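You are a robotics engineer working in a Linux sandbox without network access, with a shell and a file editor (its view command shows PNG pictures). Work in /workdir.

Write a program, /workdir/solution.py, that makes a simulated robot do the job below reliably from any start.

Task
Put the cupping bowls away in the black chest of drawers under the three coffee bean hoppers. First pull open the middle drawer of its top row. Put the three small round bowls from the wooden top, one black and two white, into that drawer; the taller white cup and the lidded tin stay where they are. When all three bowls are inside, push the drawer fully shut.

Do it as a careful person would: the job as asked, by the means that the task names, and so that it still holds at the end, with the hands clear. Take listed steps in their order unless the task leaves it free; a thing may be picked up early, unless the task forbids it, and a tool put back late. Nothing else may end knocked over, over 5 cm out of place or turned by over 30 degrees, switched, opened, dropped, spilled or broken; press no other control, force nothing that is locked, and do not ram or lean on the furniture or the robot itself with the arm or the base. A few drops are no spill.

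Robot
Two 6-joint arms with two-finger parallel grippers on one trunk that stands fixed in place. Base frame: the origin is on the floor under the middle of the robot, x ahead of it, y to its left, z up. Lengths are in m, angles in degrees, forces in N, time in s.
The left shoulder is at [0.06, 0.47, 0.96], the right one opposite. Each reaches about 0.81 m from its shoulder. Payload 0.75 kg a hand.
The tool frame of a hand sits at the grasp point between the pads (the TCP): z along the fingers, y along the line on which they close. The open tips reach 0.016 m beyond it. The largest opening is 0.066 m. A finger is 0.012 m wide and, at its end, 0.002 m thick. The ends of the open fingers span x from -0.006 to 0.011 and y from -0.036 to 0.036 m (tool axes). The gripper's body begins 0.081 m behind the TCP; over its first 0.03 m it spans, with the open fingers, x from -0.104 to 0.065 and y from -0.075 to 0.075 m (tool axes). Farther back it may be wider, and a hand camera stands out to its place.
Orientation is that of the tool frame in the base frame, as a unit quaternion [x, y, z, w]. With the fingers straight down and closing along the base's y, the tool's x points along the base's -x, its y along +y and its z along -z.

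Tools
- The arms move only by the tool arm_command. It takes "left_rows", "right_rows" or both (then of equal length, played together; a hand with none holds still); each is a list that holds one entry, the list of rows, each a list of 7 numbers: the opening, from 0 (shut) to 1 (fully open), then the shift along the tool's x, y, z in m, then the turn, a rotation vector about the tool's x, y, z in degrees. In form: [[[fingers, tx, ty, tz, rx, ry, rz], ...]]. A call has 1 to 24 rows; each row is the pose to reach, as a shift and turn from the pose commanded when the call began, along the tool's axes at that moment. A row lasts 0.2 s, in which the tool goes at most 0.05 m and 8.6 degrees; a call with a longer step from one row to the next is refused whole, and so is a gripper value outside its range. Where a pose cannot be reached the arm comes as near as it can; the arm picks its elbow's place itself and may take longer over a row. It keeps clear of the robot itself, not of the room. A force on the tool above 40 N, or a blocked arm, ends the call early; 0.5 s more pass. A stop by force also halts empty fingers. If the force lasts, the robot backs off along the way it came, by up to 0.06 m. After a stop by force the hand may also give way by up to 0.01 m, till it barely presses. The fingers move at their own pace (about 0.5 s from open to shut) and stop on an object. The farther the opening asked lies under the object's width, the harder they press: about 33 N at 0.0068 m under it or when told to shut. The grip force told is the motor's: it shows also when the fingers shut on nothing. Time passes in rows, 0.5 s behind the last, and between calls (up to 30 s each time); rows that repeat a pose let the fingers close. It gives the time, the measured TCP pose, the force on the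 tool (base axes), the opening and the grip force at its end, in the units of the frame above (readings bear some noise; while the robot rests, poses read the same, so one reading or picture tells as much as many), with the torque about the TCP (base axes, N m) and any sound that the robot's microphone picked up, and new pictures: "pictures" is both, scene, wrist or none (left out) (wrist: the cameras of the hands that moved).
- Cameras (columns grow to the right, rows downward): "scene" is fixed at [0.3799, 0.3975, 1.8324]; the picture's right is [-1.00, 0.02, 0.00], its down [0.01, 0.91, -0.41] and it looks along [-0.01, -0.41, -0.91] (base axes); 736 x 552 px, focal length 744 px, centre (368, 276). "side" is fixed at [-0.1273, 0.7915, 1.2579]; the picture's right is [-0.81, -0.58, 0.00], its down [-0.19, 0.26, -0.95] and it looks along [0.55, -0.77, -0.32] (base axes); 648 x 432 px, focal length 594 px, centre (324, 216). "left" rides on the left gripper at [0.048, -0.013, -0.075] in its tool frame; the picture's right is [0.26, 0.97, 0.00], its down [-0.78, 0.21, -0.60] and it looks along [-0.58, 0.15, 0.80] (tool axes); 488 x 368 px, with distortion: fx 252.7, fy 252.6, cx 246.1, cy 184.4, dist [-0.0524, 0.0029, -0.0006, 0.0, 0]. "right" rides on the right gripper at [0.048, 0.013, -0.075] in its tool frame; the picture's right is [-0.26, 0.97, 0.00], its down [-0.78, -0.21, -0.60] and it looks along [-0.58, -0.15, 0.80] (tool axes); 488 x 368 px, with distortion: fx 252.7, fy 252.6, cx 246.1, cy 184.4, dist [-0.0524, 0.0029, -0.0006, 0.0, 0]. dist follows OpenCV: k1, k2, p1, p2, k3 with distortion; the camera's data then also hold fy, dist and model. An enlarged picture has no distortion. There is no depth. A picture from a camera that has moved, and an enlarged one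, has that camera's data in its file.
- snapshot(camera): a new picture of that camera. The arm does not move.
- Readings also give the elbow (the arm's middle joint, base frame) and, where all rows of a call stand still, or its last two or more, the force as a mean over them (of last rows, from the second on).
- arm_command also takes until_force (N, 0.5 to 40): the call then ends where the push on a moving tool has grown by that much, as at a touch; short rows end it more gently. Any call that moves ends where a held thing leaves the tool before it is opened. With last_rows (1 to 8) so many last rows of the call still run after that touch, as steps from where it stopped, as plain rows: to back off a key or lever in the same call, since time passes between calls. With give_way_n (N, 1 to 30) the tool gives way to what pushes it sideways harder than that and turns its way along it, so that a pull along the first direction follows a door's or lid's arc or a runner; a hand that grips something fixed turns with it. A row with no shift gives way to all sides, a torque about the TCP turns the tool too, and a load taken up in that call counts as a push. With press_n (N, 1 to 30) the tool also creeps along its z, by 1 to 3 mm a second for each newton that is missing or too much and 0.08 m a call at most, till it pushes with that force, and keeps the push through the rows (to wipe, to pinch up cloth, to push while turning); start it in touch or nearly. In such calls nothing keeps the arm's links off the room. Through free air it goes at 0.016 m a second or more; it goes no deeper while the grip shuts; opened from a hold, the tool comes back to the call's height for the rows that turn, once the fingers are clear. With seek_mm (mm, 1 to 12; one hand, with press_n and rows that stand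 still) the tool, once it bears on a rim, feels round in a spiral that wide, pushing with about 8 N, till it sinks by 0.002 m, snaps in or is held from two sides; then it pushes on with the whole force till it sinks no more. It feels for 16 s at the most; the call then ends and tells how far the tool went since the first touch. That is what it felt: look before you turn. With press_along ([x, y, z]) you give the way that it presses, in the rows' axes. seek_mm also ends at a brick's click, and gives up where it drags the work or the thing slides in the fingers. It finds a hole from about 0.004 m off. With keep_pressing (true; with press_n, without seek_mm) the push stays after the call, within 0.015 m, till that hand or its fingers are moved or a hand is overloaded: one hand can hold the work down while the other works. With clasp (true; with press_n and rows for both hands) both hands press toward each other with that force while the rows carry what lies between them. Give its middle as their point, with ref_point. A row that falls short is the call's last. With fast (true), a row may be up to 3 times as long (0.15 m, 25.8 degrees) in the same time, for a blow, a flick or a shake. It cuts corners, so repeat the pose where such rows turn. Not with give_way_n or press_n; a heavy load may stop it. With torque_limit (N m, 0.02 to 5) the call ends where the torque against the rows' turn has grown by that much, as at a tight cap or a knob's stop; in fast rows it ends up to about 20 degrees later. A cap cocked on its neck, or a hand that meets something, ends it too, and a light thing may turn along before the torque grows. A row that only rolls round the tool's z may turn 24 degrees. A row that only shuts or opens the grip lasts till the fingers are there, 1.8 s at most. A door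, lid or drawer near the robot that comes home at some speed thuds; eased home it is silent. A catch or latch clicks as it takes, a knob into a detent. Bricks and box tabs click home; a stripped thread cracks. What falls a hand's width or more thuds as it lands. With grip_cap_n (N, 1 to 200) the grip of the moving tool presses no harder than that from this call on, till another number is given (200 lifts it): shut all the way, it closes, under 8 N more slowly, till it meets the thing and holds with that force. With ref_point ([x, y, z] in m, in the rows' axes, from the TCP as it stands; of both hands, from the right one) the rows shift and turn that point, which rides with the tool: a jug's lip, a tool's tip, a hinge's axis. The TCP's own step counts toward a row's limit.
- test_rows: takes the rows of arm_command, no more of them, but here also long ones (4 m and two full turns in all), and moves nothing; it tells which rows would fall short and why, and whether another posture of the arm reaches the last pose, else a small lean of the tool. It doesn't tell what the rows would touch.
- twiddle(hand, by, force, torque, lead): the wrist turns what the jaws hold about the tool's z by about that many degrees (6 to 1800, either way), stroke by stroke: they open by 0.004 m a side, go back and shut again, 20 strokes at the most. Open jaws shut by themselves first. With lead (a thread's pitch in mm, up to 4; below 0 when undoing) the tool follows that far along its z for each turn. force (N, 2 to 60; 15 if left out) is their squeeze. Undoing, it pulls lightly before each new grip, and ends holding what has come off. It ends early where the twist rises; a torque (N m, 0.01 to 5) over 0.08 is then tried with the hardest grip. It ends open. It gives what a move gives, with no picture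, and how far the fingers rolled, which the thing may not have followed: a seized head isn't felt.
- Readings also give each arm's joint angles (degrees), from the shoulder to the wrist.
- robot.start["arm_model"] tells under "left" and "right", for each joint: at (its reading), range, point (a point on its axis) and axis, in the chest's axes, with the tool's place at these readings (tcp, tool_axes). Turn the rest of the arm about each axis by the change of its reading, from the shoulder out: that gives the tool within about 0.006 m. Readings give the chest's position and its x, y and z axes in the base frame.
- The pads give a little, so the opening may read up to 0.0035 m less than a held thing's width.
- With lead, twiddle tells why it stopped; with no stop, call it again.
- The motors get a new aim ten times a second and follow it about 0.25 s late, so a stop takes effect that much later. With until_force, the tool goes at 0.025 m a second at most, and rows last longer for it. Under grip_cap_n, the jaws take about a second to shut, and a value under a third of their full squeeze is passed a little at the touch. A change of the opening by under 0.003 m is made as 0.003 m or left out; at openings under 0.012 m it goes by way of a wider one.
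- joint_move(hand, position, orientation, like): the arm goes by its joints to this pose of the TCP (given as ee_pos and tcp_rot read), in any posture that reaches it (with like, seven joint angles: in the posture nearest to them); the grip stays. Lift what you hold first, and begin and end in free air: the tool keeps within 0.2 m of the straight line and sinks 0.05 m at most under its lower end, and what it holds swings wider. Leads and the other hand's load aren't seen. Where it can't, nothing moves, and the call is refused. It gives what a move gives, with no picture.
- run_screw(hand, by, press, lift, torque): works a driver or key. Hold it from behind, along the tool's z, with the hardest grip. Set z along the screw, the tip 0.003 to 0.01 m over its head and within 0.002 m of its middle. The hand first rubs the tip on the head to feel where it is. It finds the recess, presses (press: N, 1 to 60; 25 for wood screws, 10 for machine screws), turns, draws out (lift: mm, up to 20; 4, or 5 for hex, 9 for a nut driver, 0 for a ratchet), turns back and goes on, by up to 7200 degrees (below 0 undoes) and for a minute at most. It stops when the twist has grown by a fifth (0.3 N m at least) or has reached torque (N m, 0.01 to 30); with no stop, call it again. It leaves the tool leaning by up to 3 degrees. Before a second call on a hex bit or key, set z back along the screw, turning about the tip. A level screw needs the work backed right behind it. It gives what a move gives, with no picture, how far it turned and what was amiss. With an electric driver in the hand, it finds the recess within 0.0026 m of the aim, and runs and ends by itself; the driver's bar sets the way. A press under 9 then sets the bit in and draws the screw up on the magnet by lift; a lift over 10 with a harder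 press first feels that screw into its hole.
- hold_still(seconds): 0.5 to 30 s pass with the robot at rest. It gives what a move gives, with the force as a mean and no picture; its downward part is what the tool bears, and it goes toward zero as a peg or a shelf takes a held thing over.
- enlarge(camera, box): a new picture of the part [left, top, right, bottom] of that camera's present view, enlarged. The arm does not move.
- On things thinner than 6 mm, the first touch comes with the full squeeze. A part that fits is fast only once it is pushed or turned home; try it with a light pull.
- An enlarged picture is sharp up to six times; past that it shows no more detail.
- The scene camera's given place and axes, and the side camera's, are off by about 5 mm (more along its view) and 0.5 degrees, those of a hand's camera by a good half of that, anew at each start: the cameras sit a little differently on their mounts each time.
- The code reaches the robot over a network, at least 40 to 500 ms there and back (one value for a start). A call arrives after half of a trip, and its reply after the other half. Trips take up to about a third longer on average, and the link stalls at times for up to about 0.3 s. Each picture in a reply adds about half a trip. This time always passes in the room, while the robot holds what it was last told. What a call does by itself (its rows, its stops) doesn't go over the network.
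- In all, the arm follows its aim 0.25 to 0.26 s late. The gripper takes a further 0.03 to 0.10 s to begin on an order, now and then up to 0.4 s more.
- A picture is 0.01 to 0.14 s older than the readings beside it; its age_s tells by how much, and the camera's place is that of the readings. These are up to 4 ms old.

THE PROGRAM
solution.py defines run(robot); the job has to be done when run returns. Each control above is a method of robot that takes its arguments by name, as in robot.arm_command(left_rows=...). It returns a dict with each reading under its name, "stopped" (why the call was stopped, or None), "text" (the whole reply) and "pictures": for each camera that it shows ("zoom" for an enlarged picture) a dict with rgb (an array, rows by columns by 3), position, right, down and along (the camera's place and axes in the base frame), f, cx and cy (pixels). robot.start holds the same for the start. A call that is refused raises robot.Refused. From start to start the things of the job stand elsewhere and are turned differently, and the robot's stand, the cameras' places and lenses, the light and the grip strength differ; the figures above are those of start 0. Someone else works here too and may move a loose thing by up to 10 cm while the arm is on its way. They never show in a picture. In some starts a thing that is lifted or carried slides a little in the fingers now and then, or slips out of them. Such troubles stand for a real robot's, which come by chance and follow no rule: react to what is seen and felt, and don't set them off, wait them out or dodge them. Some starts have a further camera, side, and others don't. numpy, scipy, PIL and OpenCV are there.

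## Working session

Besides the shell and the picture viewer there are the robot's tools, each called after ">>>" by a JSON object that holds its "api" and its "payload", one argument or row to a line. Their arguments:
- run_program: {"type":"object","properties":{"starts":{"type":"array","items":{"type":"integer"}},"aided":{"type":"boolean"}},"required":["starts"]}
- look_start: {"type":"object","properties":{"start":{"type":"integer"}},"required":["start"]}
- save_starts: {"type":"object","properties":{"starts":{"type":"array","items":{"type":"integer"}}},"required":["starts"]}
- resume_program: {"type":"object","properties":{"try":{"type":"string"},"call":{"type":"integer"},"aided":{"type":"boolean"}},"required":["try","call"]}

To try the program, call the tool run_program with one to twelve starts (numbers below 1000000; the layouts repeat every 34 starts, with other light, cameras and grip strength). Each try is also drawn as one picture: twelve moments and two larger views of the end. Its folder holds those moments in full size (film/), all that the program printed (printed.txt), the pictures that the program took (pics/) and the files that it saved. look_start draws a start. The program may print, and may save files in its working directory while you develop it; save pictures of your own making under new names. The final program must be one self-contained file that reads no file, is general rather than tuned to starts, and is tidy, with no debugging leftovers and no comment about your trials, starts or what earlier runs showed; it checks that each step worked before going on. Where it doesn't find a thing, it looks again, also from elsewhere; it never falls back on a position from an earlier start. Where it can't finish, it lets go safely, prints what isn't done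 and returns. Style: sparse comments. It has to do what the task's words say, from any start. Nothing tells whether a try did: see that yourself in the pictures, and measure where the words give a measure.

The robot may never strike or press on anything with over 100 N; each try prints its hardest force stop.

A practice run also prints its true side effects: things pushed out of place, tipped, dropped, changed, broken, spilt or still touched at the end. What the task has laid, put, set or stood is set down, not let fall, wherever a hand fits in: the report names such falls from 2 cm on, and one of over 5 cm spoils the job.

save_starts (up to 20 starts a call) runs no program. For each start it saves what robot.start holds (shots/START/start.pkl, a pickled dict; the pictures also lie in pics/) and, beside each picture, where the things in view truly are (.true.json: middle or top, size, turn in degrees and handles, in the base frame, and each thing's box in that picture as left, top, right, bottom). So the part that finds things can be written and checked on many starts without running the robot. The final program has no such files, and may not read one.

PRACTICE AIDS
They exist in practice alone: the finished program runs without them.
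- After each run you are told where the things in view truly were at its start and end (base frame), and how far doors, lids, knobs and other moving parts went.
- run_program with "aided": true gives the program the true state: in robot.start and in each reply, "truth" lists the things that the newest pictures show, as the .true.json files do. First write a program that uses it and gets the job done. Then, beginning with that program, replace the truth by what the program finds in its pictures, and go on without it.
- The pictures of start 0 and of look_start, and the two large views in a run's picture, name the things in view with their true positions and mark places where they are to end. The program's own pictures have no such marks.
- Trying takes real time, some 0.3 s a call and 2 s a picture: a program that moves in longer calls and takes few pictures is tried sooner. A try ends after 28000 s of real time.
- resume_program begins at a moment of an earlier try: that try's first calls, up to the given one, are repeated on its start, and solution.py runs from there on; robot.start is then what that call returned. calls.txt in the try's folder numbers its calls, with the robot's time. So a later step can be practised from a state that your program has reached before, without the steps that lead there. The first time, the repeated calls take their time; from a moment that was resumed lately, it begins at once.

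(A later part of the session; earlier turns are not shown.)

```bash
cd /workdir; cat src/plan.py
```

```text
# ---------------------------------------------------------------- planning

LEAN, PINCH_R, PINCH_DEPTH = rad(11), 0.043, 0.003
WIDE, AJAR, LIFT = 0.6, 0.3, 0.025
TILTS = rad(np.arange(-48, 49, 8))
Plan = namedtuple("Plan", "worth gap path detail")


class Grip:
    """A bowl pinched at its rim: the side of the jaws it hangs on, and the hand's tilt and lean when it is level."""

    def __init__(self, side, tilt, lean=None, p=None):
        self.side, self.tilt, self.lean = side, tilt, side * LEAN if lean is None else lean
        self.R = np.swapaxes(attitude(0, self.lean, tilt), -1, -2)
        self.p = self.R @ [0, side * PINCH_R, PINCH_DEPTH] if p is None else p
        self.points = placed(BOWL, self.p, self.R)


class Arm:
    """Joint readings of one arm against the true poses of its hand in the furniture frame."""

    def __init__(self, hand, belief):
        self.hand, self.belief, self.shoulder, self.body = hand, belief, SHOULDER[hand], body(hand)

    def pose(self, q):
        place = self.belief.place
        p, R = forward(self.shoulder, q + self.belief.offsets(self.hand))[:2]
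        return place.local(p), place.R.T @ R

    def joints(self, p, R):
        place = self.belief.place
        return inverse(self.shoulder, place.base(p), place.R @ R) - self.belief.offsets(self.hand)

    def skeleton(self, q):
        joints = forward(self.shoulder, q + self.belief.offsets(self.hand))[2:]
        return [self.belief.place.local(x) for x in (self.shoulder + 0 * joints[0], *joints)]

    def shape(self, opening):
        return np.vstack([self.body, fingers(opening)])

    def clearance(self, room, q, points, pose=None):
        p, R = pose or self.pose(q)
        shoulder, elbow, wrist = self.skeleton(q)
        t = np.linspace(0, 1, 9)[:, None]
        links = elbow[..., None, :] + np.concatenate([t * (wrist - elbow)[..., None, :],
                                                      t[2::2] * 0.55 * (shoulder - elbow)[..., None, :]], -2)
        ends = placed(np.array([(-0.11, 0, -0.115), (-0.07, 0, -0.14), (0, 0.07, -0.09), (0, -0.07, -0.09)]), p, R)
        return np.minimum.reduce([room.distance(placed(points, p, R)).min(-1), room.distance(links).min(-1) - 0.025,
                                  segment_distance(ends, elbow, wrist).min(-1) - 0.035,
                                  segment_distance(ends, shoulder, elbow).min(-1) - 0.06])

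    def judge(self, room, p, R, points):
        """Clearance at each pose, with the joints' room to move counted as a distance too."""
        q = self.joints(p, R)
        slack = np.minimum(0.012 + 0.15 * joint_room(q), 0.05 * (q[..., 2] - Q_LOW[2]))
        gap = np.minimum(self.clearance(room, q, points, (p, R)), slack)
        return np.where(joint_room(q) < 0, np.minimum(gap, 0.3 * joint_room(q)), gap), q


def soft_min(gaps, softness=0.004):
    least = gaps.min(-1)
    return least - softness * np.log(np.exp((least[..., None] - gaps) / softness).sum(-1))


def jumps(q):
    return np.maximum(np.abs(np.diff(q, axis=-2)).max((-1, -2)) - 0.7, 0) * 0.1


def between(keys, counts):
    parts = [keys[..., :1, :]]
    for k, count in enumerate(counts):
        t = np.arange(1, count + 1)[:, None] / count
        parts.append(keys[..., k:k + 1, :] * (1 - t) + keys[..., k + 1:k + 2, :] * t)
    return np.concatenate(parts, -2)


class Search:
    """Differential evolution over build(parameters) -> worth, gap, joint path.

    The parameters from index calm on begin near the middle of their range."""
    SIZE = 70

    def __init__(self, build, bounds, rng, calm=None, seed=None):
        self.build, self.rng = build, rng
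        self.low, self.high = np.array(bounds, float).T
        herd = rng.uniform(-1, 1, (6 * self.SIZE, len(bounds)))
        if calm is not None:
            herd[:, calm:] *= rng.uniform(0, 0.6, (len(herd), 1))
        herd = (self.low + self.high) / 2 + herd * (self.high - self.low) / 2
        if seed is not None:
            near = rng.normal(0, 0.05, (self.SIZE, len(bounds))) * np.linspace(0, 1, self.SIZE)[:, None] ** 0.5
            herd[:self.SIZE] = np.clip(seed + near * (self.high - self.low), self.low, self.high)
        values = np.concatenate([build(part)[0] for part in np.split(herd, 6)])
        best = np.argsort(-values)[:self.SIZE]
        self.herd, self.values = herd[best], values[best]

    def run(self, rounds):
        herd, values, rng, size = self.herd, self.values, self.rng, self.SIZE
        for _ in range(rounds):
            leaders = herd[np.argsort(-values)[rng.integers(size // 5, size=size)]]
            a, b = herd[rng.integers(size, size=(2, size))]
            trial = herd + rng.uniform(0.3, 0.9, (size, 1)) * (leaders - herd + a - b)
            trial = np.clip(np.where(rng.random(herd.shape) < 0.85, trial, herd), self.low, self.high)
            tried = self.build(trial)[0]
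            better = tried > values
            herd[better], values[better] = trial[better], tried[better]
        best = herd[np.argmax(values)].copy()
        worth, gap, path = self.build(best[None])
        return Plan(float(worth[0]), float(gap[0]), path[0], best)


def best_of(plans):
    return max(plans, key=lambda plan: plan.worth)


def race(searches, rounds=(20, 25, 45)):
    """Runs the searches side by side, dropping the worse half at each stage."""
    for count in rounds:
        ranked = sorted(((search.run(count), search) for search in searches), key=lambda pair: -pair[0].worth)
        searches = [search for _, search in ranked[:(len(ranked) + 1) // 2]]
    return ranked[0][0]


def both_ways(limit):
    return -limit, limit


def pick_poses(at, side, yaw, lean, tilt):
    """The hand on its way to the rim, on it, and lifted."""
    yaw, lean, tilt = np.broadcast_arrays(yaw, lean, tilt)
    R = attitude(yaw, side * (LEAN + lean), tilt)
    p = np.r_[at, TOP_Z + BOWL_H - PINCH_DEPTH] - side * PINCH_R * rot(2, yaw)[..., 1]
    back = unit(UP - R[..., 2])
    return np.stack([p + 0.065 * back, p + 0.033 * back, p, p + LIFT * UP], -2), R[..., None, :, :]


def pick_choices(arm, room, at, side, tilts=TILTS):
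    """The best way to the rim for each tilt; the room must not hold this bowl."""
    tilt, yaw, lean = np.meshgrid(tilts, rad(np.arange(0, 360, 9)), rad([-14, -7, 0, 7, 14]), indexing="ij")
    tilt, yaw, lean = (x.reshape(len(tilts), -1) for x in (tilt, yaw, lean))
    p, R = pick_poses(at, side, yaw, lean, tilt)
    R = np.broadcast_to(R, p.shape + (3,))
    q = arm.joints(p, R)
    gap = 0.3 * joint_room(q).min(-1)
    for k, usable in enumerate(gap > 0):
        gap[k, usable] = arm.judge(room, p[k, usable], R[k, usable], arm.shape(WIDE))[0].min(-1)
    worth = np.minimum(gap, 0.024) + 0.05 * gap - 0.08 * lean ** 2 - 0.004 * tilt ** 2 - jumps(q)
    return [Plan(worth[k, n], gap[k, n], q[k, n], (side, yaw[k, n], lean[k, n], tilt[k, n]))
            for k, n in enumerate(worth.argmax(1))]


CORNERS = np.array([(-0.092, 0.057), (-0.092, -0.057)])


def spare_room(at, stowed, to_come):
    """The gap that a bowl at this place leaves to the places where later bowls go in easily."""
    if to_come == 0:
        return np.full(len(at), 0.05)
    if to_come == 2:
        return norm(at[:, None] - CORNERS).min(-1) - 2 * BOWL_R
    easy = level_grid(-0.094, -0.05, -0.058, 0.06, 0, 0.0145).reshape(-1, 3)[:, :2]
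    gaps = norm(at[:, None] - easy) - 0.008
    for other in stowed:
        gaps = np.minimum(gaps, norm(easy - other) + 0.006)
    return gaps.max(-1) - 2 * BOWL_R


def resting(at, level, grip, R):
    """Where the TCP is when the held bowl, in that attitude, touches down with its foot at the given place."""
    foot = (R @ (grip.p - BOWL_H * grip.R[..., 2])[..., None])[..., 0]
    lowest = (grip.points * R[..., None, 2, :]).sum(-1).min(-1)
    return np.c_[at - foot[:, :2], level - lowest]


def stow_search(arm, room, stowed, to_come, rng, side, yaws, picks=None, grip=None, seed=None, half=0):
    """A way out of the drawer from the floor up, for a held bowl or together with the grip to take."""
    shape, ajar = arm.shape(0.08), fingers(AJAR, FINGER[FINGER[:, 2] > -0.03])
    short = [TRAVEL - arm.belief.place.widest, 0]

    def build(x):
        side, at, yaw, tilt, tip, aside, first_turn, rise, leave = np.split(x, [1, 3, 4, 5, 7, 9, 12, 18], axis=1)
        held = grip or Grip(side[0, 0], tilt[:, 0])
        angles = np.c_[yaw, held.lean + tip[:, 0], held.tilt + tip[:, 1]]
        first = np.c_[resting(at, FLOOR_Z, held, attitude(*angles.T)), angles]
        second = first + np.c_[(rot(2, yaw[:, 0])[:, :2, :2] @ aside[..., None])[..., 0], 0 * yaw + 0.024, first_turn]
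        third = second + rise
        last = third + np.insert(leave, 2, TOP_Z + BOWL_H + 0.015 - third[:, 2], axis=1)
        keys = np.stack([first, second, third, last], 1)
        way = between(keys, (2, 5, 5))
        p, R = way[..., :3], attitude(*np.moveaxis(way[..., 3:], -1, 0))
        hand, q = arm.judge(room, p, R, shape)
        gaps = np.c_[hand, room.distance(placed(held.points[..., None, :, :], p, R)).min(-1) + 0.005,
                     room.distance(placed(ajar, p[:, :3], R[:, :3])).min(-1) + 0.007,
                     room.distance(np.c_[at, 0 * yaw + FLOOR_Z + BOWL_H - 0.01]) - BOWL_R + 0.005,
                     spare_room(at - short, stowed, to_come) + 0.004]
        if picks:
            gaps = np.c_[gaps, np.interp(held.tilt, TILTS, [pick.worth for pick in picks]) - 0.002]
        strain = 0.03 * (tip ** 2).sum(1) + 0.004 * (np.diff(keys[..., 3:], axis=1) ** 2).sum((1, 2))
        return soft_min(gaps) - strain - jumps(q), gaps.min(1), q

    bounds = [(side, side), (-0.105, 0.05), (-0.068 * (half <= 0), 0.068 * (half >= 0)), yaws, TILTS[[0, -1]]]
    bounds += map(both_ways, [0.36, 0.25, 0.025, 0.006, 0.2, 0.15, 0.2, 0.07, 0.05])
    bounds += [(0.03, 0.09), *map(both_ways, [0.8, 0.3, 0.4, 0.05, 0.06, 0.6, 0.35, 0.35])]
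    return Search(build, bounds, rng, calm=5, seed=seed)


QUARTERS = [(yaw - 0.9, yaw + 0.9) for yaw in rad([45, 135, 225, 315])]


def stow_plan(arm, room, stowed, to_come, rng, picks=None, grip=None, half=0):
    sides = [grip.side] if grip else [1, -1]
    return race([stow_search(arm, room, stowed, to_come, rng, side, yaws, picks and picks[side], grip, half=half)
                 for side in sides for yaws in QUARTERS])


def route(arm, room, start, goal, opening, rng, grip=None):
    """A short way with room to spare; a held bowl stays level, low, and over the top or the drawer."""
    points = arm.shape(opening) if grip is None else np.vstack([arm.shape(opening), grip.points])
    count = int(np.clip(np.abs(goal - start).max() / 0.2, 4, 9))
    thirds = np.linspace(start, goal, 4)

    def build(x):
        q = between(thirds + np.pad(x.reshape(-1, 2, 6), ((0, 0), (1, 1), (0, 0))), [count] * 3)
        p, R = arm.pose(q)
        gaps = np.minimum(arm.clearance(room, q, points, (p, R)), 0.03 + 0.2 * joint_room(q))
        toll = 1 + (np.maximum(0.045 - gaps, 0) / 0.012) ** 3 + (np.maximum(STRETCHED - q[..., 2], 0) / 0.15) ** 2
        if grip:
            u, v, z = np.moveaxis(p + R @ grip.p, -1, 0)
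            off = np.minimum(np.maximum(0.025 - u, np.abs(v) - 0.43), np.maximum(-0.12 - u, np.abs(v) - 0.08))
            slant = np.arccos(np.clip(R[..., 2, :] @ grip.R[:, 2], -1, 1))
            toll += (np.maximum(off, 0) / 0.012) ** 2 + (slant / 0.2) ** 4 + (np.maximum(z - 0.99, 0) / 0.03) ** 2
        steps = norm(np.diff(p, axis=1)) + 0.06 * norm(np.diff(q, axis=1))
        return -(steps * (toll[:, 1:] + toll[:, :-1])).sum(1), gaps.min(1), q

    needed = min(0.012, arm.clearance(room, thirds[::3], points).min() - 0.004)
    for scale in (0.5, 0.9, 1.3):
        bounds = [both_ways(scale * limit) for limit in (0.7, 0.8, 0.9, 1.2, 0.9, 1.2) * 2]
        path = resample(Search(build, bounds, rng, calm=0, seed=np.zeros(12)).run(int(70 * scale)).path, 0.012)
        if arm.clearance(room, path, points).min() > needed and joint_room(path).min() > min(
                joint_room(thirds).min(), 0) - 0.08:
            return path
    return None


def viewpoint(arm, lens, room, start, targets, weights, boxes, rng):
    """Joints near the present ones at which the hand's camera sees the targets from above."""
    points = arm.shape(1.0)

    def build(q):
        p, R = arm.pose(q)
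        eye = (p + R @ lens.p)[:, None]
        seen = lens.shows(lens.project((targets - p[:, None]) @ R)) & ~hidden(eye, targets, boxes)
        steep = np.clip((unit(eye - targets)[..., 2] - 0.25) / 0.45, 0, 1)
        near = np.clip(np.minimum(norm(eye - targets) / 0.15, 0.35 / norm(eye - targets)), 0, 1)
        aimed = (unit(targets - eye) * (R @ lens.R[:, 2])[:, None]).sum(-1).mean(1)
        gap = arm.clearance(room, q, points, (p, R))
        worth = (seen * steep * near) @ weights / weights.sum() + 0.1 * aimed - 0.02 * ((q - start) ** 2).sum(1)
        return worth - 40 * np.maximum(0.033 - gap, 0) - 3 * np.maximum(0.95 - p[:, 2], 0), gap, q

    bounds = np.c_[Q_LOW + 0.12, Q_HIGH - 0.12]
    bounds[2, 0] = STRETCHED
    return race([Search(build, bounds, rng) for _ in range(3)], (20, 30))


def stroke_worth(arm, room, drawer, p, R, pulled, opening, gain):
    """Rates a hand that works on the moving drawer, which only the ends of its fingers may touch."""
    points = arm.shape(opening)
    gaps, q = arm.judge(room, p, R, points)
    riding = placed(points[points[:, 2] < -0.025], p + pulled[..., None] * [1, 0, 0], R)
    gaps = np.minimum(gaps, drawer.distance(riding).min(-1) + 0.003)
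    worth = gain + 0.5 * np.minimum(gaps, 0.022).mean(1) + 2 * np.minimum(gaps.min(1) - 0.007, 0)
    return worth + 0.2 * np.minimum(gaps.min(1), 0.02) - jumps(q), gaps.min(1), q


def pull_plan(arm, room, drawer, pulled, rng):
    """Way in, grip on the handle's bar, pull as far as the arm has room, and way out."""
    along = np.r_[0, 0, np.linspace(0, 1, 9), 1]
    back, left = np.r_[0.09, 0.04, np.zeros(9), 0.032], arm.belief.place.widest - pulled

    def build(x):
        side, v, dip, swing, more_dip, more_swing, reach = np.split(x, 7, axis=1)
        R = rot(1, -dip - more_dip * along) @ attitude(side * np.pi / 2, 0, side * (swing + more_swing * along))
        out = pulled + reach * along
        p = np.stack(np.broadcast_arrays(-out, v, HANDLE_Z), -1) - back[:, None] * R[..., 2]
        strain = 0.03 * (dip - 1.05) ** 2 + 0.008 * swing ** 2 + 0.008 * more_dip ** 2 + 0.04 * more_swing ** 2 + v ** 2
        return stroke_worth(arm, room, drawer, p, R, out, WIDE, (0.4 * reach - strain)[:, 0])

    bounds = [(-0.025, 0.025), (0.85, 1.3), (-0.6, 0.6), (-0.6, 0.2), (-0.3, 0.3), (0.0, left)]
    return race([Search(build, [(side, side), *bounds], rng) for side in (1, -1)], (25, 25))


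def shove_plan(arm, room, drawer, pulled, way, rng):
    """A stroke with the shut fingers: inward on the front (way 1), or outward on the wall behind it (way -1)."""
    along = np.r_[0, 0, np.linspace(0, 1, 9), 1, 1]
    off, back = np.r_[0.014, 0.014, np.zeros(9), 0.02, 0.03], np.r_[0.055, np.zeros(11), 0.055] + 0.016
    face, edge = (PANEL[0], PANEL[5]) if way > 0 else (INSIDE[0], INSIDE[5])
    left = pulled if way > 0 else max(arm.belief.place.widest - pulled, 0)
    ends = fingers(0, FINGER[FINGER[:, 2] > -0.03]) - [0, 0, 0.016]

    def build(x):
        first, change, (v, z, reach) = x[:, None, :3], x[:, None, 3:6], np.split(x[:, 6:], 3, axis=1)
        roll, dip, swing = np.moveaxis(first + change * along[:, None], -1, 0)
        R = rot(1, -way * dip) @ rot(0, swing) @ attitude(roll, 0, 0)
        ahead, _, above = np.moveaxis(ends @ np.swapaxes(R, -1, -2), -1, 0)
        touch = (way * ahead - np.maximum(z[..., None] + above - edge, 0)).max(-1)
        out = pulled - way * reach * along
        p = np.stack(np.broadcast_arrays(face - out - way * (off + touch), v, z), -1) - back[:, None] * R[..., 2]
        strain = 0.002 * (change[:, 0] ** 2).sum(1) + 0.004 * (swing ** 2).mean(1) + 0.3 * v[:, 0] ** 2
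        return stroke_worth(arm, room, drawer, p, R, out, 0.0,
                            0.07 * reach[:, 0] - strain - 0.01 * np.maximum(0.5 - dip, 0).mean(1))

    bounds = [(0.0, 1.4), (-0.8, 0.8), (-0.9, 0.9), (-0.7, 0.9), (-0.6, 0.6), (-0.08, 0.08),
              (0.826, 0.84) if way > 0 else (0.815, 0.828), (min(0.05, left), left)]
    return race([Search(build, [rolls, *bounds], rng) for rolls in QUARTERS], (20, 25, 25))


SPOTS = [np.array([0.058, v]) for v in np.arange(-0.34, 0.13, 0.045)]


def relay_hop(tables, final):
    """The first move on the best way from place 0 to a place where the last grip is good.

    tables[hand] holds the worth of each grip at each place; gives the worth, the hand, the place and the grip."""
    onward, best = np.r_[-1, final[1:]], (-1.0,)
    for _ in range(3):
        further = onward.copy()
        for hand, table in tables.items():
            move, rest = np.minimum(table[:, None], table[None]), onward[None, :, None]
            worth = np.minimum(move, rest) + 0.1 * np.minimum(np.maximum(move, rest), 0.024) - 0.004
            best = max(best, (worth[0].max(), hand, *np.unravel_index(np.argmax(worth[0]), worth[0].shape)))
            further[1:] = np.maximum(further[1:], worth[1:].max((1, 2)))
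        onward = further
    return best
```

```bash
cd /workdir; cat src/task.py
```

```text
# ---------------------------------------------------------------- moving

QUICK, STEADY, SLOW = 0.035, 0.02, 0.008


class Limb(Arm):
    """Moves an arm, making up for the way its soft joints trail their aim."""

    def __init__(self, hand, belief, robot):
        super().__init__(hand, belief)
        self.robot, self.opening, self.grip, self.way_out, self.parked = robot, 1.0, None, None, False
        self.lag = rad([[-0.2, -1.2, -0.7, -0.4, -0.4, -0.4], [0.2, 0.4, 0.4, 0.4, 0.4, 0.4]])
        self.read(robot.start)
        self.aim = self.q
        self.lens = self.view(robot.start["pictures"][hand])
        p, R = forward(self.shoulder, self.q)[:2]
        self.lens.p, self.lens.R = (self.lens.p - p) @ R, R.T @ self.lens.R

    def read(self, reply):
        R = Rotation.from_quat(reply[f"{self.hand}_tcp_rot"]).as_matrix()
        self.q = inverse(self.shoulder, np.array(reply[f"{self.hand}_ee_pos"]), R)
        self.width, self.force = reply[f"{self.hand}_width"], np.array(reply[f"{self.hand}_force"])
        self.angles = reply[f"{self.hand}_joint angles"]

    @property
    def holds(self):
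        return self.opening == 0 and 0.0015 < self.width < 0.016

    def view(self, picture):
        view, (p, R) = View(picture), forward(self.shoulder, self.q)[:2]
        for finger in np.split(fingers(self.width / JAW), 2):
            view.cover(placed(finger, p, R))
        return view

    def send(self, aims):
        (p0, R0), (p, R) = (forward(self.shoulder, q)[:2] for q in (self.aim, aims))
        rows = np.c_[np.full(len(p), self.opening), (p - p0) @ R0, np.degrees(turn_of(R0.T @ R))]
        reply = self.robot.arm_command(**{f"{self.hand}_rows": [rows.tolist()]})
        self.read(reply)
        halt = reply["stopped"] or next((reply[key] for key in reply if "out of reach" in key), None)
        self.aim = aims[-1]
        if halt:
            self.anchor()
        return halt

    def anchor(self):
        """Tells the arm to stay where it is, so that its aim is known exactly."""
        self.aim = self.q + self.lag.mean(0)
        p, R = forward(self.shoulder, self.aim)[:2]
        try:
            self.read(self.robot.joint_move(hand=self.hand, position=p.tolist(), like=list(self.angles),
                                            orientation=Rotation.from_matrix(R).as_quat().tolist()))
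        except self.robot.Refused:
            self.aim = self.q

    def follow(self, path, pace, free=True):
        """Runs along a joint path, going on where friction explains a halt; gives the reason if it ends early."""
        halt = self.run_along(path, pace, free)
        for _ in range(4):
            if not (halt and free and "force" in halt and self.q[2] < STRETCHED):
                break
            path = resample(path, 0.02)
            path = path[np.argmin(norm(path - self.q)):]
            halt = self.run_along(path, min(pace, 0.012), free)
        return halt

    def run_along(self, path, pace, free):
        start, lead = self.q, self.aim - self.q
        path, aims = resample([start, *path], 0.004), [self.aim]
        for q, step in zip(path[1:], np.diff(path, axis=0)):
            lead = np.clip(lead + 6 * step, np.minimum(self.lag[0], lead), np.maximum(self.lag[1], lead))
            aims.append(q + lead)
        p, R = forward(self.shoulder, aims)[:2]
        turns = norm(turn_of(np.swapaxes(R[:-1], 1, 2) @ R[1:]))
        rows = np.r_[0, np.cumsum(np.maximum(norm(np.diff(p, axis=0)) / pace, turns / min(0.12, 5 * pace)) + 1e-9)]
        marks = np.linspace(0, rows[-1], int(rows[-1]) + 2)[1:]
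        aims = np.stack([np.interp(marks, rows, joint) for joint in np.transpose(aims)], 1)
        for first in range(0, len(aims), 24):
            halt = self.send(aims[first:first + 24])
            if halt:
                return halt
        for way, edge in zip((-1, 1), self.lag):
            moved = free & (way * (path[-1] - path[max(len(path) - 12, 0)]) > 0.003) & (np.abs(self.q - start) > 0.002)
            edge[moved] = np.clip(self.aim - self.q, -0.06, 0.06)[moved]
        self.lag[:] = np.sort(self.lag, 0)
        return None

    def move(self, path, pace, within=None):
        halt = self.follow(path, pace)
        for _ in range(3 if within else 0):
            marks = [placed(RAIL[[0, -1]] * [[0], [1]], *self.pose(q)) for q in (self.q, path[-1])]
            if not halt and norm(marks[0] - marks[1]).max() > within:
                halt = self.follow(path[-1:], SLOW)
        if halt:
            raise Halted(f"the {self.hand} arm was halted: {halt}")

    @property
    def u(self):
        return self.pose(self.q)[0][0]

    def press(self, way, force, goal):
        """Leads the hand along u by small steps; tells whether it met that force before it passed the goal."""
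        for _ in range(20):
            if way * (self.u - goal) > 0:
                return False
            p, R = self.pose(self.aim)
            step = self.joints(p + [way * 0.001, 0, 0], R) - self.aim
            firm = -way * self.force @ self.belief.place.R[:, 0] > force or norm(self.force) > 32
            if firm or self.send(self.aim + step[None] * 0.008 / np.abs(step[:3]).max()):
                break
        return True

    def jaws(self, opening):
        self.opening = opening
        self.send(np.array([self.aim] * 2))

    def back_out(self):
        """Goes back along the way that led into a narrow place."""
        path, self.way_out = self.way_out, None
        if path is not None:
            path = resample(path, 0.02)
            self.follow(path[np.argmin(norm(path - self.q)):], 0.012)


# ---------------------------------------------------------------- the job

COUNT = 3
RIM_RADII = [0.0425, BOWL_R]
TOP_AREA = np.array([0.0, 0.41, -0.46, 0.2])


def grid_points(u0, u1, v0, v1, z):
    return level_grid(u0, u1, v0, v1, z, 0.035).reshape(-1, 3)


class Job:
    def __init__(self, robot):
        self.robot, self.rng = robot, np.random.default_rng(0)
        self.limbs = {hand: Limb(hand, None, robot) for hand in HANDS}
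        self.pulled, self.bowls, self.tin, self.stowed = 0.0, None, None, []
        self.main = self.belief = self.fixed = self.source = None
        self.drawer = Room()
        for box in [*drawer_boxes(0), handle_box(0)]:
            self.drawer.add_box(box)

    # ------------------------------------------------------------ what is where

    def room(self, limb, drawer=True, without=None):
        room = self.fixed.copy()
        if drawer:
            for box in [*drawer_boxes(self.pulled), handle_box(0) - np.array([1, 1, 0, 0, 0, 0]) * self.pulled]:
                room.add_box(box)
        for at in self.stowed:
            room.add_bowl(at + [TRAVEL - self.pulled, 0], FLOOR_Z)
        if self.bowls is None:
            room.add_box((*TOP[:4], TOP_Z, KNOB_Z))
        else:
            room.add_post(self.tin, TIN_R + 0.003, TOP_Z, LID_Z)
            room.add_post(self.tin, 0.014, LID_Z, KNOB_Z)
        for k, at in enumerate(self.bowls or []):
            if k != without:
                room.add_bowl(at, TOP_Z)
        for other in self.limbs.values():
            if other is not limb:
                hand = placed(other.shape(1), *other.pose(other.q))
                room.add_box(np.c_[hand.min(0), hand.max(0)].ravel())
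                for point in resample(other.skeleton(other.q), 0.07):
                    room.add_post(point, 0.05, point[2] - 0.05, point[2] + 0.05)
        return room

    def sight_blocks(self):
        return solids(self.pulled) + ([] if self.tin is None else [post_box(self.tin, 0.035, TOP_Z, LID_Z - 0.005)])

    def scene_view(self, picture):
        view = View(picture)
        for limb in self.limbs.values():
            p, R, elbow, wrist = forward(limb.shoulder, limb.q)
            for part in (fingers(limb.width / JAW), RAIL, MOTOR, BLOCK):
                view.cover(placed(part, p, R))
            for a, b in ((limb.shoulder, elbow), (elbow, wrist)):
                view.cover(np.vstack([end + way * 0.04 * np.eye(3) for end in (a, b) for way in (1, -1)]))
        return view

    def look(self, limb=None, pulls=None, slide=0.0015):
        """A new picture from that hand, or else of the scene, set into the furniture frame."""
        name = limb.hand if limb else "scene"
        picture = self.robot.snapshot(camera=name)["pictures"][name]
        view = limb.view(picture) if limb else self.scene_view(picture)
        if limb and limb.grip:
            self.check_grip(limb, view)
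            view.cover(placed(limb.grip.points, *forward(limb.shoulder, limb.q)[:2]))
        clutter = [post_box(at, 0.04, TOP_Z, TOP_Z + BOWL_H) for at in self.bowls or []]
        pulled = self.belief.observe(view, name, limb and limb.q, pulls or [self.pulled], slide, clutter)[1]
        self.pulled = float(np.clip(pulled, 0, TRAVEL))
        return view

    def find_chest(self):
        picture = self.robot.start["pictures"]["scene"]
        rivals = [[score, Belief(place, self.rng)] for score, place in chest_guesses(self.scene_view(picture))]
        for parked in (False, True):
            for rival in rivals:
                rival[0] += rival[1].observe(self.scene_view(picture), "scene", None, [0.0])[0]
            score, self.belief = max(rivals, key=lambda rival: rival[0])
            self.fixed = fixed_room(self.belief.place)
            for limb in self.limbs.values():
                limb.belief = self.belief
            self.main = min(self.limbs.values(), key=lambda limb: norm(limb.shoulder - self.belief.place.origin))
            if not parked:
                for limb in sorted(self.limbs.values(), key=lambda limb: abs(limb.q[0])):
                    self.park(limb)
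                picture = self.robot.snapshot(camera="scene")["pictures"]["scene"]
        if score < 100:
            raise Trouble("the chest of drawers is not to be seen")

    def look_round(self, limb, targets):
        """Yields the scene's picture, then the hand's from places that show what has been seen least."""
        weights = np.ones(len(targets))
        for camera in (None, limb, limb, limb, limb):
            if camera:
                room = self.room(limb)
                self.go(limb, viewpoint(limb, limb.lens, room, limb.q, targets, weights, self.sight_blocks(),
                                        self.rng).path, 1.0, room)
            view = self.look(camera)
            seen = view.shows(view.project(targets)) & ~hidden(view.p, targets, self.sight_blocks())
            weights[seen] *= 0.15 if camera else 0.5
            yield view

    def survey(self, limb):
        """Finds the tin and the bowls that still stand on the top."""
        wanted, views, rims = COUNT - len(self.stowed), [], []
        targets = np.vstack([grid_points(0.03, 0.37, -0.43, -0.08, TOP_Z + BOWL_H),
                             grid_points(0.03, 0.1, -0.06, 0.16, TOP_Z + BOWL_H)])
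        if self.tin is None:
            targets = np.vstack([targets, grid_points(0.26, 0.4, -0.4, -0.18, LID_Z)])
        for view in self.look_round(limb, targets):
            views.append(view)
            rims.append(Rims(view, TOP_AREA, TOP_Z + BOWL_H, RIM_RADII, solids(0)))
            if len(views) == 1:
                continue
            # A rim and the lid look alike, so the bowls are blanked out before the lid is sought.
            bowls = rounds_in(rims, 0.2 + 0.04 * len(views))[:wanted]
            blanks = [BOWL + [*at, TOP_Z + BOWL_H] for at in bowls]
            lids = [Rims(view.without(blanks), TOP_AREA, LID_Z, [TIN_R], solids(0)) for view in views]
            tins = rounds_in(lids, (0.14 if self.tin is None else 0.3) + 0.02 * len(views))
            tin = tins[0] if tins else self.tin
            bowls = [at for at in bowls if tin is None or norm(at - tin) > 0.07]
            if tin is not None and len(bowls) == wanted:
                break
        if tin is None:
            raise Trouble("the tin is not to be seen")
        self.tin, self.bowls = tin, sorted(bowls, key=norm)

    def take_stock(self):
        self.measure_drawer(0.0)
        self.survey(self.main)
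        return True

    def inspect_drawer(self, count):
        """Looks for that many bowls in the open drawer, most keenly for the newest."""
        area = np.array([INSIDE[0] - TRAVEL + 0.03, INSIDE[1] - TRAVEL - 0.03, -0.085, 0.085])
        spots = self.stowed + (self.stowed[-1:] if len(self.stowed) == count else [*CORNERS, (0, 0)])
        rims = []
        for view in self.look_round(self.main, np.vstack([BOWL[:24:2] + [*at, FLOOR_Z + BOWL_H] for at in spots])):
            rims.append(Rims(view, area, FLOOR_Z + BOWL_H, RIM_RADII, solids(self.pulled)))
            bowls = rounds_in(rims, 0.15 + 0.03 * len(rims))[:count]
            if len(rims) > 1 and len(bowls) == count:
                break
        self.stowed = [at - [TRAVEL - self.pulled, 0] for at in bowls]

    # ------------------------------------------------------------ free moves

    def go(self, limb, goal, opening, room=None):
        room = room or self.room(limb)
        limb.opening, limb.parked = opening, False
        path = route(limb, room, limb.q, goal, max(opening, limb.width / JAW), self.rng, limb.grip)
        if path is None:
            raise Trouble(f"the {limb.hand} arm has no free way")
        limb.move(path, STEADY if limb.grip else QUICK)

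    def park(self, limb):
        room = self.room(limb)
        goals = rad([(swing, -30, 105, 0, 105, 0) for swing in (0, 15, -15, 30, -30)])
        gaps = np.minimum(limb.clearance(room, goals, limb.shape(1)), 0.05)
        self.go(limb, goals[np.argmax(gaps)], 1.0, room)
        limb.parked = True

    # ------------------------------------------------------------ the drawer

    def stroke(self, planner, opening):
        """Brings the hand before the drawer, checks the aim by its camera, and gives the rest of the path."""
        limb = self.main
        plan = planner(limb, self.room(limb, drawer=False))
        if plan.gap < 0.002:
            raise Trouble("the hand has no room at the drawer")
        p, R = limb.pose(plan.path)
        self.go(limb, plan.path[0], opening)
        self.look(limb)
        limb.move(limb.joints(p, R)[:1], SLOW, 0.004)
        limb.way_out = limb.joints(p, R)[2::-1]
        limb.move(limb.joints(p, R)[:2], 0.012, 0.003)
        return plan, p, R

    def measure_drawer(self, felt, stop=None, held=False):
        """Looks how far the drawer is open; tells whether it is at the stop that the hand has felt."""
        self.pulled = float(np.clip(felt, 0, TRAVEL)) if stop is None else stop
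        edge = np.linspace((-self.pulled, -0.16, 0.83), (-self.pulled, 0.16, 0.83), 12)
        limb, room = self.main, self.room(self.main)
        targets = np.vstack([edge, edge + [0.045, 0, 0.04], edge * [0, 1, 0] + [0, 0, TOP_Z]])
        self.go(limb, viewpoint(limb, limb.lens, room, limb.q, targets, np.ones(len(targets)), solids(self.pulled),
                                self.rng).path, 1.0, room)
        others = [] if held else [x for x in (0, *np.linspace(0.075, TRAVEL, 6)) if abs(x - self.pulled) > 0.02]
        self.look(limb, [self.pulled] + others, 0.006 if stop is None else 0.002)
        return stop is not None and abs(self.pulled - stop) < 0.008

    def drive(self, path, way, to_stop):
        """Takes the drawer along the hand's path and eases it to its end; tells whether a stop was felt there."""
        limb, path = self.main, resample(path, 0.004)
        u = limb.pose(path)[0][:, 0]
        first = min(np.searchsorted(way * u, way * limb.u + 0.005), len(path) - 2)
        ease = max(np.searchsorted(way * u, way * u[-1] - 0.015), first + 1)
        halt = limb.follow(path[first:ease], 0.009, free=False) or limb.follow(path[ease:], 0.002, free=False)
        firm = to_stop and (halt or limb.press(way, 20 if way > 0 else 17, u[-1] + way * 0.016))
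        if firm and not halt and way > 0 and limb.u < u[-1] - 0.002:
            limb.press(way, 30, u[-1])
        return bool(firm) and way * (u[-1] - limb.u) < 0.005

    def unlatch(self):
        """Pulls till the catch lets go. Rocking the hand on the bar gets round the joints' friction."""
        limb = self.main
        goal, (p, R) = limb.u - 0.01, limb.pose(limb.aim)
        rolls = rot(1, rad(np.arange(-18, 7, 4))) @ R
        here = np.tile(limb.pose(limb.q)[0], (len(rolls), 1))
        rolls = rolls[limb.judge(self.room(limb, drawer=False), here, rolls, limb.shape(0.1))[0] > 0.003]
        limb.press(-1, 27, goal)
        for force in (25, 28, 31, 31):
            if limb.u < goal or not limb.holds or len(rolls) < 2:
                break
            limb.send(np.linspace(limb.aim, limb.joints(p, rolls[0]), 7)[1:])
            limb.press(-1, force, goal)
            if limb.u > goal:
                limb.send(limb.joints(np.tile(limb.pose(limb.aim)[0], (len(rolls), 1)), rolls))
        return limb.u < goal

    def pull_handle(self):
        limb = self.main
        _, p, R = self.stroke(lambda arm, room: pull_plan(arm, room, self.drawer, self.pulled, self.rng), WIDE)
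        self.look(limb)
        path = limb.joints(p, R)
        limb.move(path[1:2], SLOW, 0.003)
        limb.move(path[2:3], SLOW, 0.002)
        limb.jaws(0.0)
        if not limb.holds:
            raise Trouble("the fingers missed the handle")
        limb.way_out = None
        loose = self.pulled > 0.02 or self.unlatch()
        at_stop = loose and self.drive(path[2:-1], -1, -p[-2, 0] > TRAVEL - 0.002)
        limb.anchor()
        held, (p, R) = limb.holds, limb.pose(limb.q)
        limb.jaws(0.4)
        limb.follow([limb.joints(p - 0.032 * R[:, 2], R), limb.joints(p - 0.034 * R[:, 2] + 0.02 * UP, R)], SLOW)
        return self.measure_drawer(-p[0], TRAVEL if at_stop else None, held)

    def shove(self, way):
        limb, pulled, stop = self.main, self.pulled, 0.0 if way > 0 else TRAVEL
        plan, p, R = self.stroke(lambda arm, room: shove_plan(arm, room, self.drawer, pulled, way, self.rng), 0.0)
        limb.way_out, goal = None, pulled - way * plan.detail[-1]
        at_stop = self.drive(limb.joints(p, R)[1:-2], way, abs(goal - stop) < 0.002)
        here, R = limb.pose(limb.q)
        limb.follow(limb.joints(here + p[-2:] - p[-3], np.array([R] * 2)), 0.012)
        return self.measure_drawer(goal + p[-3, 0] - here[0], stop if at_stop else None)

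    def open_drawer(self):
        def wide():
            return self.pulled > self.belief.place.widest - 0.005

        return wide() or (self.pull_handle() if self.pulled < 0.11 else self.shove(-1)) or wide()

    # ------------------------------------------------------------ the bowls

    def check_grip(self, limb, view):
        """Measures in the hand's picture how the bowl hangs in the fingers."""
        grip, (p, R) = limb.grip, forward(limb.shoulder, limb.q)[:2]
        given = view.p, view.R
        view.p, view.R = ((view.p - p) @ R - grip.p) @ grip.R, grip.R.T @ R.T @ view.R
        arm = view.p - np.array([0, -grip.side * PINCH_R, -0.01])
        swing = np.r_[np.cross(np.eye(3), arm).T, np.eye(3)]
        spread = np.diag(np.r_[0.003, 0.002, 0.005, [1e-3] * 4] ** 2)
        spread[:6, :6] += swing @ np.diag([0.08, 0.15, 0.05]) ** 2 @ swing.T
        edges = Edges().circle(RIM_RADII[0], -0.001).circle(RIM_RADII[1], -0.002)
        match = align(view, edges, [], spread, self.rng)
        if match.score > 5:
            back = turn(match.change[3:6]).T
            axis = grip.R @ back[:, 2]
            centre = grip.p + grip.R @ (view.p - back @ (view.p + match.change[:3]))
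            limb.grip = Grip(grip.side, np.arctan2(-axis[0], -axis[2]), np.arcsin(axis[1]), centre)
        view.p, view.R = given

    def picks(self, limb, room, at):
        return {side: pick_choices(limb, room, at, side) for side in (1, -1)}

    def order_front(self):
        """The front corner to fill first: the one that leaves the easier way into the other."""
        def last_worth(corner):
            room = self.room(self.main)
            room.add_bowl(corner + [TRAVEL - self.pulled, 0], FLOOR_Z)
            return stow_plan(self.main, room, [], 0, self.rng).worth

        return np.sign(max(CORNERS, key=last_worth)[1])

    def next_bowl(self):
        """Takes one bowl to the drawer or, where no grip suits both places, to a handier spot on the top."""
        main = self.main
        self.survey(main)
        if len(self.bowls) + len(self.stowed) < COUNT:
            self.inspect_drawer(COUNT - len(self.bowls))
        if len(self.stowed) == COUNT:
            return True
        if not self.bowls:
            raise Trouble("a bowl is to be seen neither on the top nor in the drawer")
        to_come = COUNT - 1 - len(self.stowed)
        half = self.order_front() if to_come == 1 else 0
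        direct = []
        for k, at in enumerate(self.bowls):
            room = self.room(main, without=k)
            picks = self.picks(main, room, at)
            if best_of(picks[1] + picks[-1]).gap > 0.003:
                direct.append((stow_plan(main, room, self.stowed, to_come, self.rng, picks, half=half), k))
                if direct[-1][0].gap > 0.011:
                    break
        plan, k = max(direct, key=lambda pair: pair[0].worth, default=(None, None))
        gap = plan.gap if plan else -1
        if gap < 0.008 and self.relay(stow_plan(main, self.room(main), self.stowed, to_come, self.rng, half=half), gap):
            return False
        if gap < 0.002:
            raise Trouble("no bowl can be brought into the drawer")
        self.take(main, k, plan.detail[0], plan.detail[4])
        self.stow(plan, to_come)
        return len(self.stowed) == COUNT

    def relay(self, ideal, to_beat):
        last = (ideal.detail[0] < 0) * len(TILTS) + np.argmin(np.abs(TILTS - ideal.detail[4]))
        for k, at in enumerate(self.bowls if ideal.gap > to_beat + 0.002 else []):
            others = self.bowls[:k] + self.bowls[k + 1:]
            places = [at] + [spot for spot in SPOTS if all(norm(spot - other) > 0.115 for other in others)]
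            choices = {}
            for hand, limb in self.limbs.items():
                room = self.room(limb, without=k)
                choices[hand] = [sum(self.picks(limb, room, place).values(), []) for place in places]
            tables = {hand: np.array([[pick.worth for pick in row] for row in rows]) for hand, rows in choices.items()}
            worth, hand, to, index = relay_hop(tables, tables[self.main.hand][:, last])
            if worth > max(to_beat, 0.001):
                limb, detail = self.limbs[hand], choices[hand][to][index].detail
                if limb is not self.main:
                    self.park(self.main)
                    self.survey(limb)
                    k = int(np.argmin(norm(np.array(self.bowls) - at)))
                self.take(limb, k, detail[0], detail[3])
                self.set_down(limb, places[to], detail)
                return True
        return False

    def take(self, limb, k, side, tilt):
        at = self.bowls[k]
        pick, = pick_choices(limb, self.room(limb, without=k), at, side, np.array([tilt]))
        if pick.gap < 0.002:
            raise Trouble("the hand has no room at the bowl")

        def way():
            p, R = pick_poses(at, *pick.detail)
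            return limb.joints(p, np.broadcast_to(R, (len(p), 3, 3)))

        self.go(limb, way()[0], WIDE)
        for stage in (0, 1):
            area = np.repeat(at, 2) + [-0.03, 0.03, -0.03, 0.03]
            rims = Rims(self.look(limb), area, TOP_Z + BOWL_H, RIM_RADII, solids(0))
            score, found = rims.near(at, 0.02)
            if score < 0.06:
                raise Trouble("the bowl is no longer where it was seen")
            at = self.bowls[k] = found
            limb.way_out = way()[2::-1]
            limb.move(way()[stage:stage + 2], SLOW, 0.002)
        limb.jaws(0.0)
        if not limb.holds:
            raise Trouble("the fingers missed the rim")
        limb.grip, limb.way_out, self.source = Grip(side, tilt), None, (self.bowls.pop(k), pick.detail)
        limb.move(way()[3:], SLOW, 0.006)
        self.look(limb)
        if not limb.holds:
            raise Trouble("the bowl slipped from the fingers")
        if limb.grip.p @ limb.grip.R[:, 2] < -0.006:
            raise Trouble("the bowl has slid toward the fingertips")

    def set_down(self, limb, at, detail):
        grip = limb.grip
        R = attitude(detail[1], grip.lean + detail[0] * detail[2], grip.tilt)
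        p = resting(at[None], TOP_Z, grip, R[None])[0]
        self.go(limb, limb.joints(p + LIFT * UP, R), 0.0)
        self.look(limb)
        p = resting(at[None], TOP_Z, limb.grip, R[None])[0]
        limb.move([limb.joints(p + 0.012 * UP, R)], SLOW, 0.003)
        limb.follow([limb.joints(p, R)], 0.004, free=False)
        limb.jaws(0.5)
        limb.grip = None
        self.bowls.append(at)
        limb.move([limb.joints(p + 0.065 * unit(UP - R[:, 2]), R)], 0.012)

    def stow(self, plan, to_come):
        limb = self.main
        room = self.room(limb)

        def fitted():
            yaw, half = plan.detail[3], np.sign(plan.detail[2]) * (to_come == 1)
            return stow_search(limb, room, self.stowed, to_come, self.rng, limb.grip.side, (yaw - 0.4, yaw + 0.4),
                               grip=limb.grip, seed=plan.detail, half=half).run(25)

        plan = fitted()
        if plan.gap < 0.006:
            plan = best_of([plan, stow_plan(limb, room, self.stowed, to_come, self.rng, grip=limb.grip)])
        if plan.gap < 0.001:
            raise Trouble("the bowl hangs badly for the drawer")
        self.go(limb, plan.path[-1], 0.0, room)
        self.look(limb)
        plan = fitted()
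        p, R = limb.pose(plan.path)
        limb.way_out = plan.path
        limb.move(plan.path[:6:-1], 0.012, 0.003)
        self.look(limb)
        path = limb.way_out = limb.joints(p, R)
        limb.move(path[7:1:-1], SLOW, 0.002)
        if not limb.holds:
            raise Trouble("the bowl slipped from the fingers")
        limb.follow(path[1::-1], 0.005, free=False)
        limb.jaws(AJAR)
        limb.grip = None
        limb.move(path[:3], 0.005)
        limb.back_out()
        self.stowed.append(plan.detail[1:3])
        self.inspect_drawer(len(self.stowed))

    # ------------------------------------------------------------ the whole

    def recover(self):
        """Leaves narrow places and sets down what is still held."""
        for limb in self.limbs.values():
            if not limb.holds:
                limb.grip = None
            if limb.way_out is not None and not limb.grip:
                limb.jaws(max(limb.opening, AJAR))
            limb.back_out()
            if limb.grip:
                self.set_down(limb, *self.source)
            if limb is not self.main and not limb.parked:
                self.park(limb)

    def achieve(self, step, tries):
        """Repeats the step till it tells that its aim is reached."""
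        last = None
        for _ in range(tries):
            try:
                self.recover()
                if isinstance(last, Halted):
                    self.measure_drawer(self.pulled)
                last = None
                if step():
                    return
            except (Trouble, self.robot.Refused) as trouble:
                print("Trying again:", trouble)
                last = trouble
        raise Trouble(last or "the tries are used up")

    def run(self):
        for limb in self.limbs.values():
            limb.anchor()
        self.find_chest()
        self.achieve(self.take_stock, 3)
        self.achieve(self.open_drawer, 6)
        self.achieve(self.next_bowl, 16)
        self.achieve(lambda: self.shove(1), 5)

    def withdraw(self):
        for step in (self.recover, lambda: self.park(self.main)) if self.main else ():
            try:
                step()
            except (Trouble, self.robot.Refused) as trouble:
                print("While withdrawing:", trouble)


def run(robot):
    job = Job(robot)
    try:
        job.run()
        outcome = "Done: the three bowls are in the drawer and it is shut."
    except (Trouble, robot.Refused) as trouble:
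        outcome = (f"Not done: {trouble}. {len(job.stowed)} of {COUNT} bowls are in the drawer, "
                   f"which stands {job.pulled:.3f} m open.")
    job.withdraw()
    print(outcome)
```

```bash
cd /workdir; cp -r src src_bak4; cp solution.py solution_021.py.txt; ls runs | tail -15; ls runs/021_start1089 runs/021_start1089/film; cat runs/021_start1089/printed.txt; cat t5.py; cat lib.py; cat mk.sh
```

```text
020_start141
020_start143
020_start148
020_start150
020_start155
021_start1001
021_start1012
021_start1023
021_start1034
021_start1045
021_start1056
021_start1067
021_start1078
021_start1089
021_start1100
runs/021_start1089:
calls.txt
film
film.png
pics
printed.txt
solution.py

runs/021_start1089/film:
00_0s.png
01_15s.png
02_56s.png
03_80s.png
04_107s.png
05_147s.png
06_187s.png
07_280s.png
08_332s.png
09_386s.png
10_457s.png
11_490s.png
Trying again: the bowl is no longer where it was seen
Trying again: no bowl can be brought into the drawer
Trying again: no bowl can be brought into the drawer
Trying again: no bowl can be brought into the drawer
Trying again: no bowl can be brought into the drawer
Trying again: no bowl can be brought into the drawer
Trying again: no bowl can be brought into the drawer
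Trying again: no bowl can be brought into the drawer
Trying again: no bowl can be brought into the drawer
Trying again: no bowl can be brought into the drawer
Trying again: no bowl can be brought into the drawer
Trying again: no bowl can be brought into the drawer
Trying again: no bowl can be brought into the drawer
Not done: no bowl can be brought into the drawer. 2 of 3 bowls are in the drawer, which stands 0.217 m open.
from lib import *
def setup(i):
    s,h,yaw,b,th=load(i);rng=np.random.default_rng(0);T=Place(h[0],h[1],yaw);B=Belief(T,rng)
    tb=list(T.local(np.array(b))[:,:2]);hand=min(HANDS,key=lambda k:norm(SHOULDER[k]-h))
    room=fixed_room(T)
    for x in drawer_boxes(T.widest): room.add_box(x)
    return s,T,B,tb,Arm(hand,B),room,rng
def pr(n,p,t):
    print('   elbow',np.degrees(p.path[:,2].min()).round(),end='')
    x=p.detail;print('  ',n,int(x[0]),'w %.1f gap %.1f'%(p.worth*1e3,p.gap*1e3),(x[1:3]*1e3).round(),np.degrees(x[3:7]).round(),(x[7:9]*1e3).round(),np.degrees(x[9:12]).round(),(x[12:15]*1e3).round(),np.degrees(x[15:18]).round(),np.degrees(x[20:]).round(),'%.1fs'%(time.time()-t),flush=True)
if __name__=='__main__':
  for i in map(int,sys.argv[1:]):
    s,T,B,tb,arm,room,rng=setup(i)
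    print(i,T.widest,arm.hand,T.local(arm.shoulder).round(2))
    t=time.time();p=stow_plan(arm,room,[],2,rng);pr(2,p,t);a=p.detail[1:3];room.add_bowl(a,FLOOR_Z)
    for half in (1,-1):
        t=time.time();p=stow_plan(arm,room,[a-[TRAVEL-T.widest,0]],1,rng,half=half);pr(1,p,t);b=p.detail[1:3];r2=room.copy();r2.add_bowl(b,FLOOR_Z)
        t=time.time();p=stow_plan(arm,r2,[a,b],0,rng);pr(0,p,t)
import os,sys,pickle,time
os.environ.setdefault('OMP_NUM_THREADS','1');os.environ.setdefault('OPENBLAS_NUM_THREADS','1')
for _f in ['core','vision','plan','task']:
    if os.path.exists(f'/workdir/src/{_f}.py'): exec(compile(open(f'/workdir/src/{_f}.py').read(),f'/workdir/src/{_f}.py','exec'))
from dev import load,tile
np.set_printoptions(linewidth=200,suppress=True)
STARTS=sorted(int(d) for d in os.listdir('/workdir/shots'))
def qread(r,h): return rad(r[h+'_joint angles'])[[0,1,3,4,5,6]]*([-1,1,1,-1,1,-1] if h=='left' else 1)
def draw(view,edges=None,boxes=None,rounds=(),txt='',sc=1.,z=.96):
    im=(255*np.clip((view.image-14)/255.,0,1)**.7).astype(np.uint8);im[view.clear==0]//=2
    im=cv2.resize(im,None,fx=sc,fy=sc,interpolation=cv2.INTER_CUBIC)
    def dots(P,c):
        uv=view.project(P)
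        for x,y in (uv[view.shows(uv)]+.5)*sc: cv2.circle(im,(int(x),int(y)),1,c,-1)
    if edges is not None:
        P=edges.rows[::4,:3];dots(P[~hidden(view.p,P,boxes)],(0,255,0))
    for r in rounds:
        dots(ring(BOWL_R,z,24)+[*r.at,0],(255,0,0));x,y=view.project(np.r_[r.at,z])*sc
        cv2.putText(im,f'{r.score:.2f}/{r.shown:.1f}/{r.spot:.1f}',(int(np.clip(x-50,0,2000)),int(np.clip(y,10,2000))),0,.45,(0,0,255),2)
    cv2.putText(im,txt,(4,im.shape[0]-6),0,.55,(255,255,0),2);return im
cd /workdir; cat src/core.py src/vision.py src/plan.py src/task.py $( [ "$1" = final ] || echo src/debug.py ) > solution.py; python3 -c "import solution" && wc -l solution.py
```

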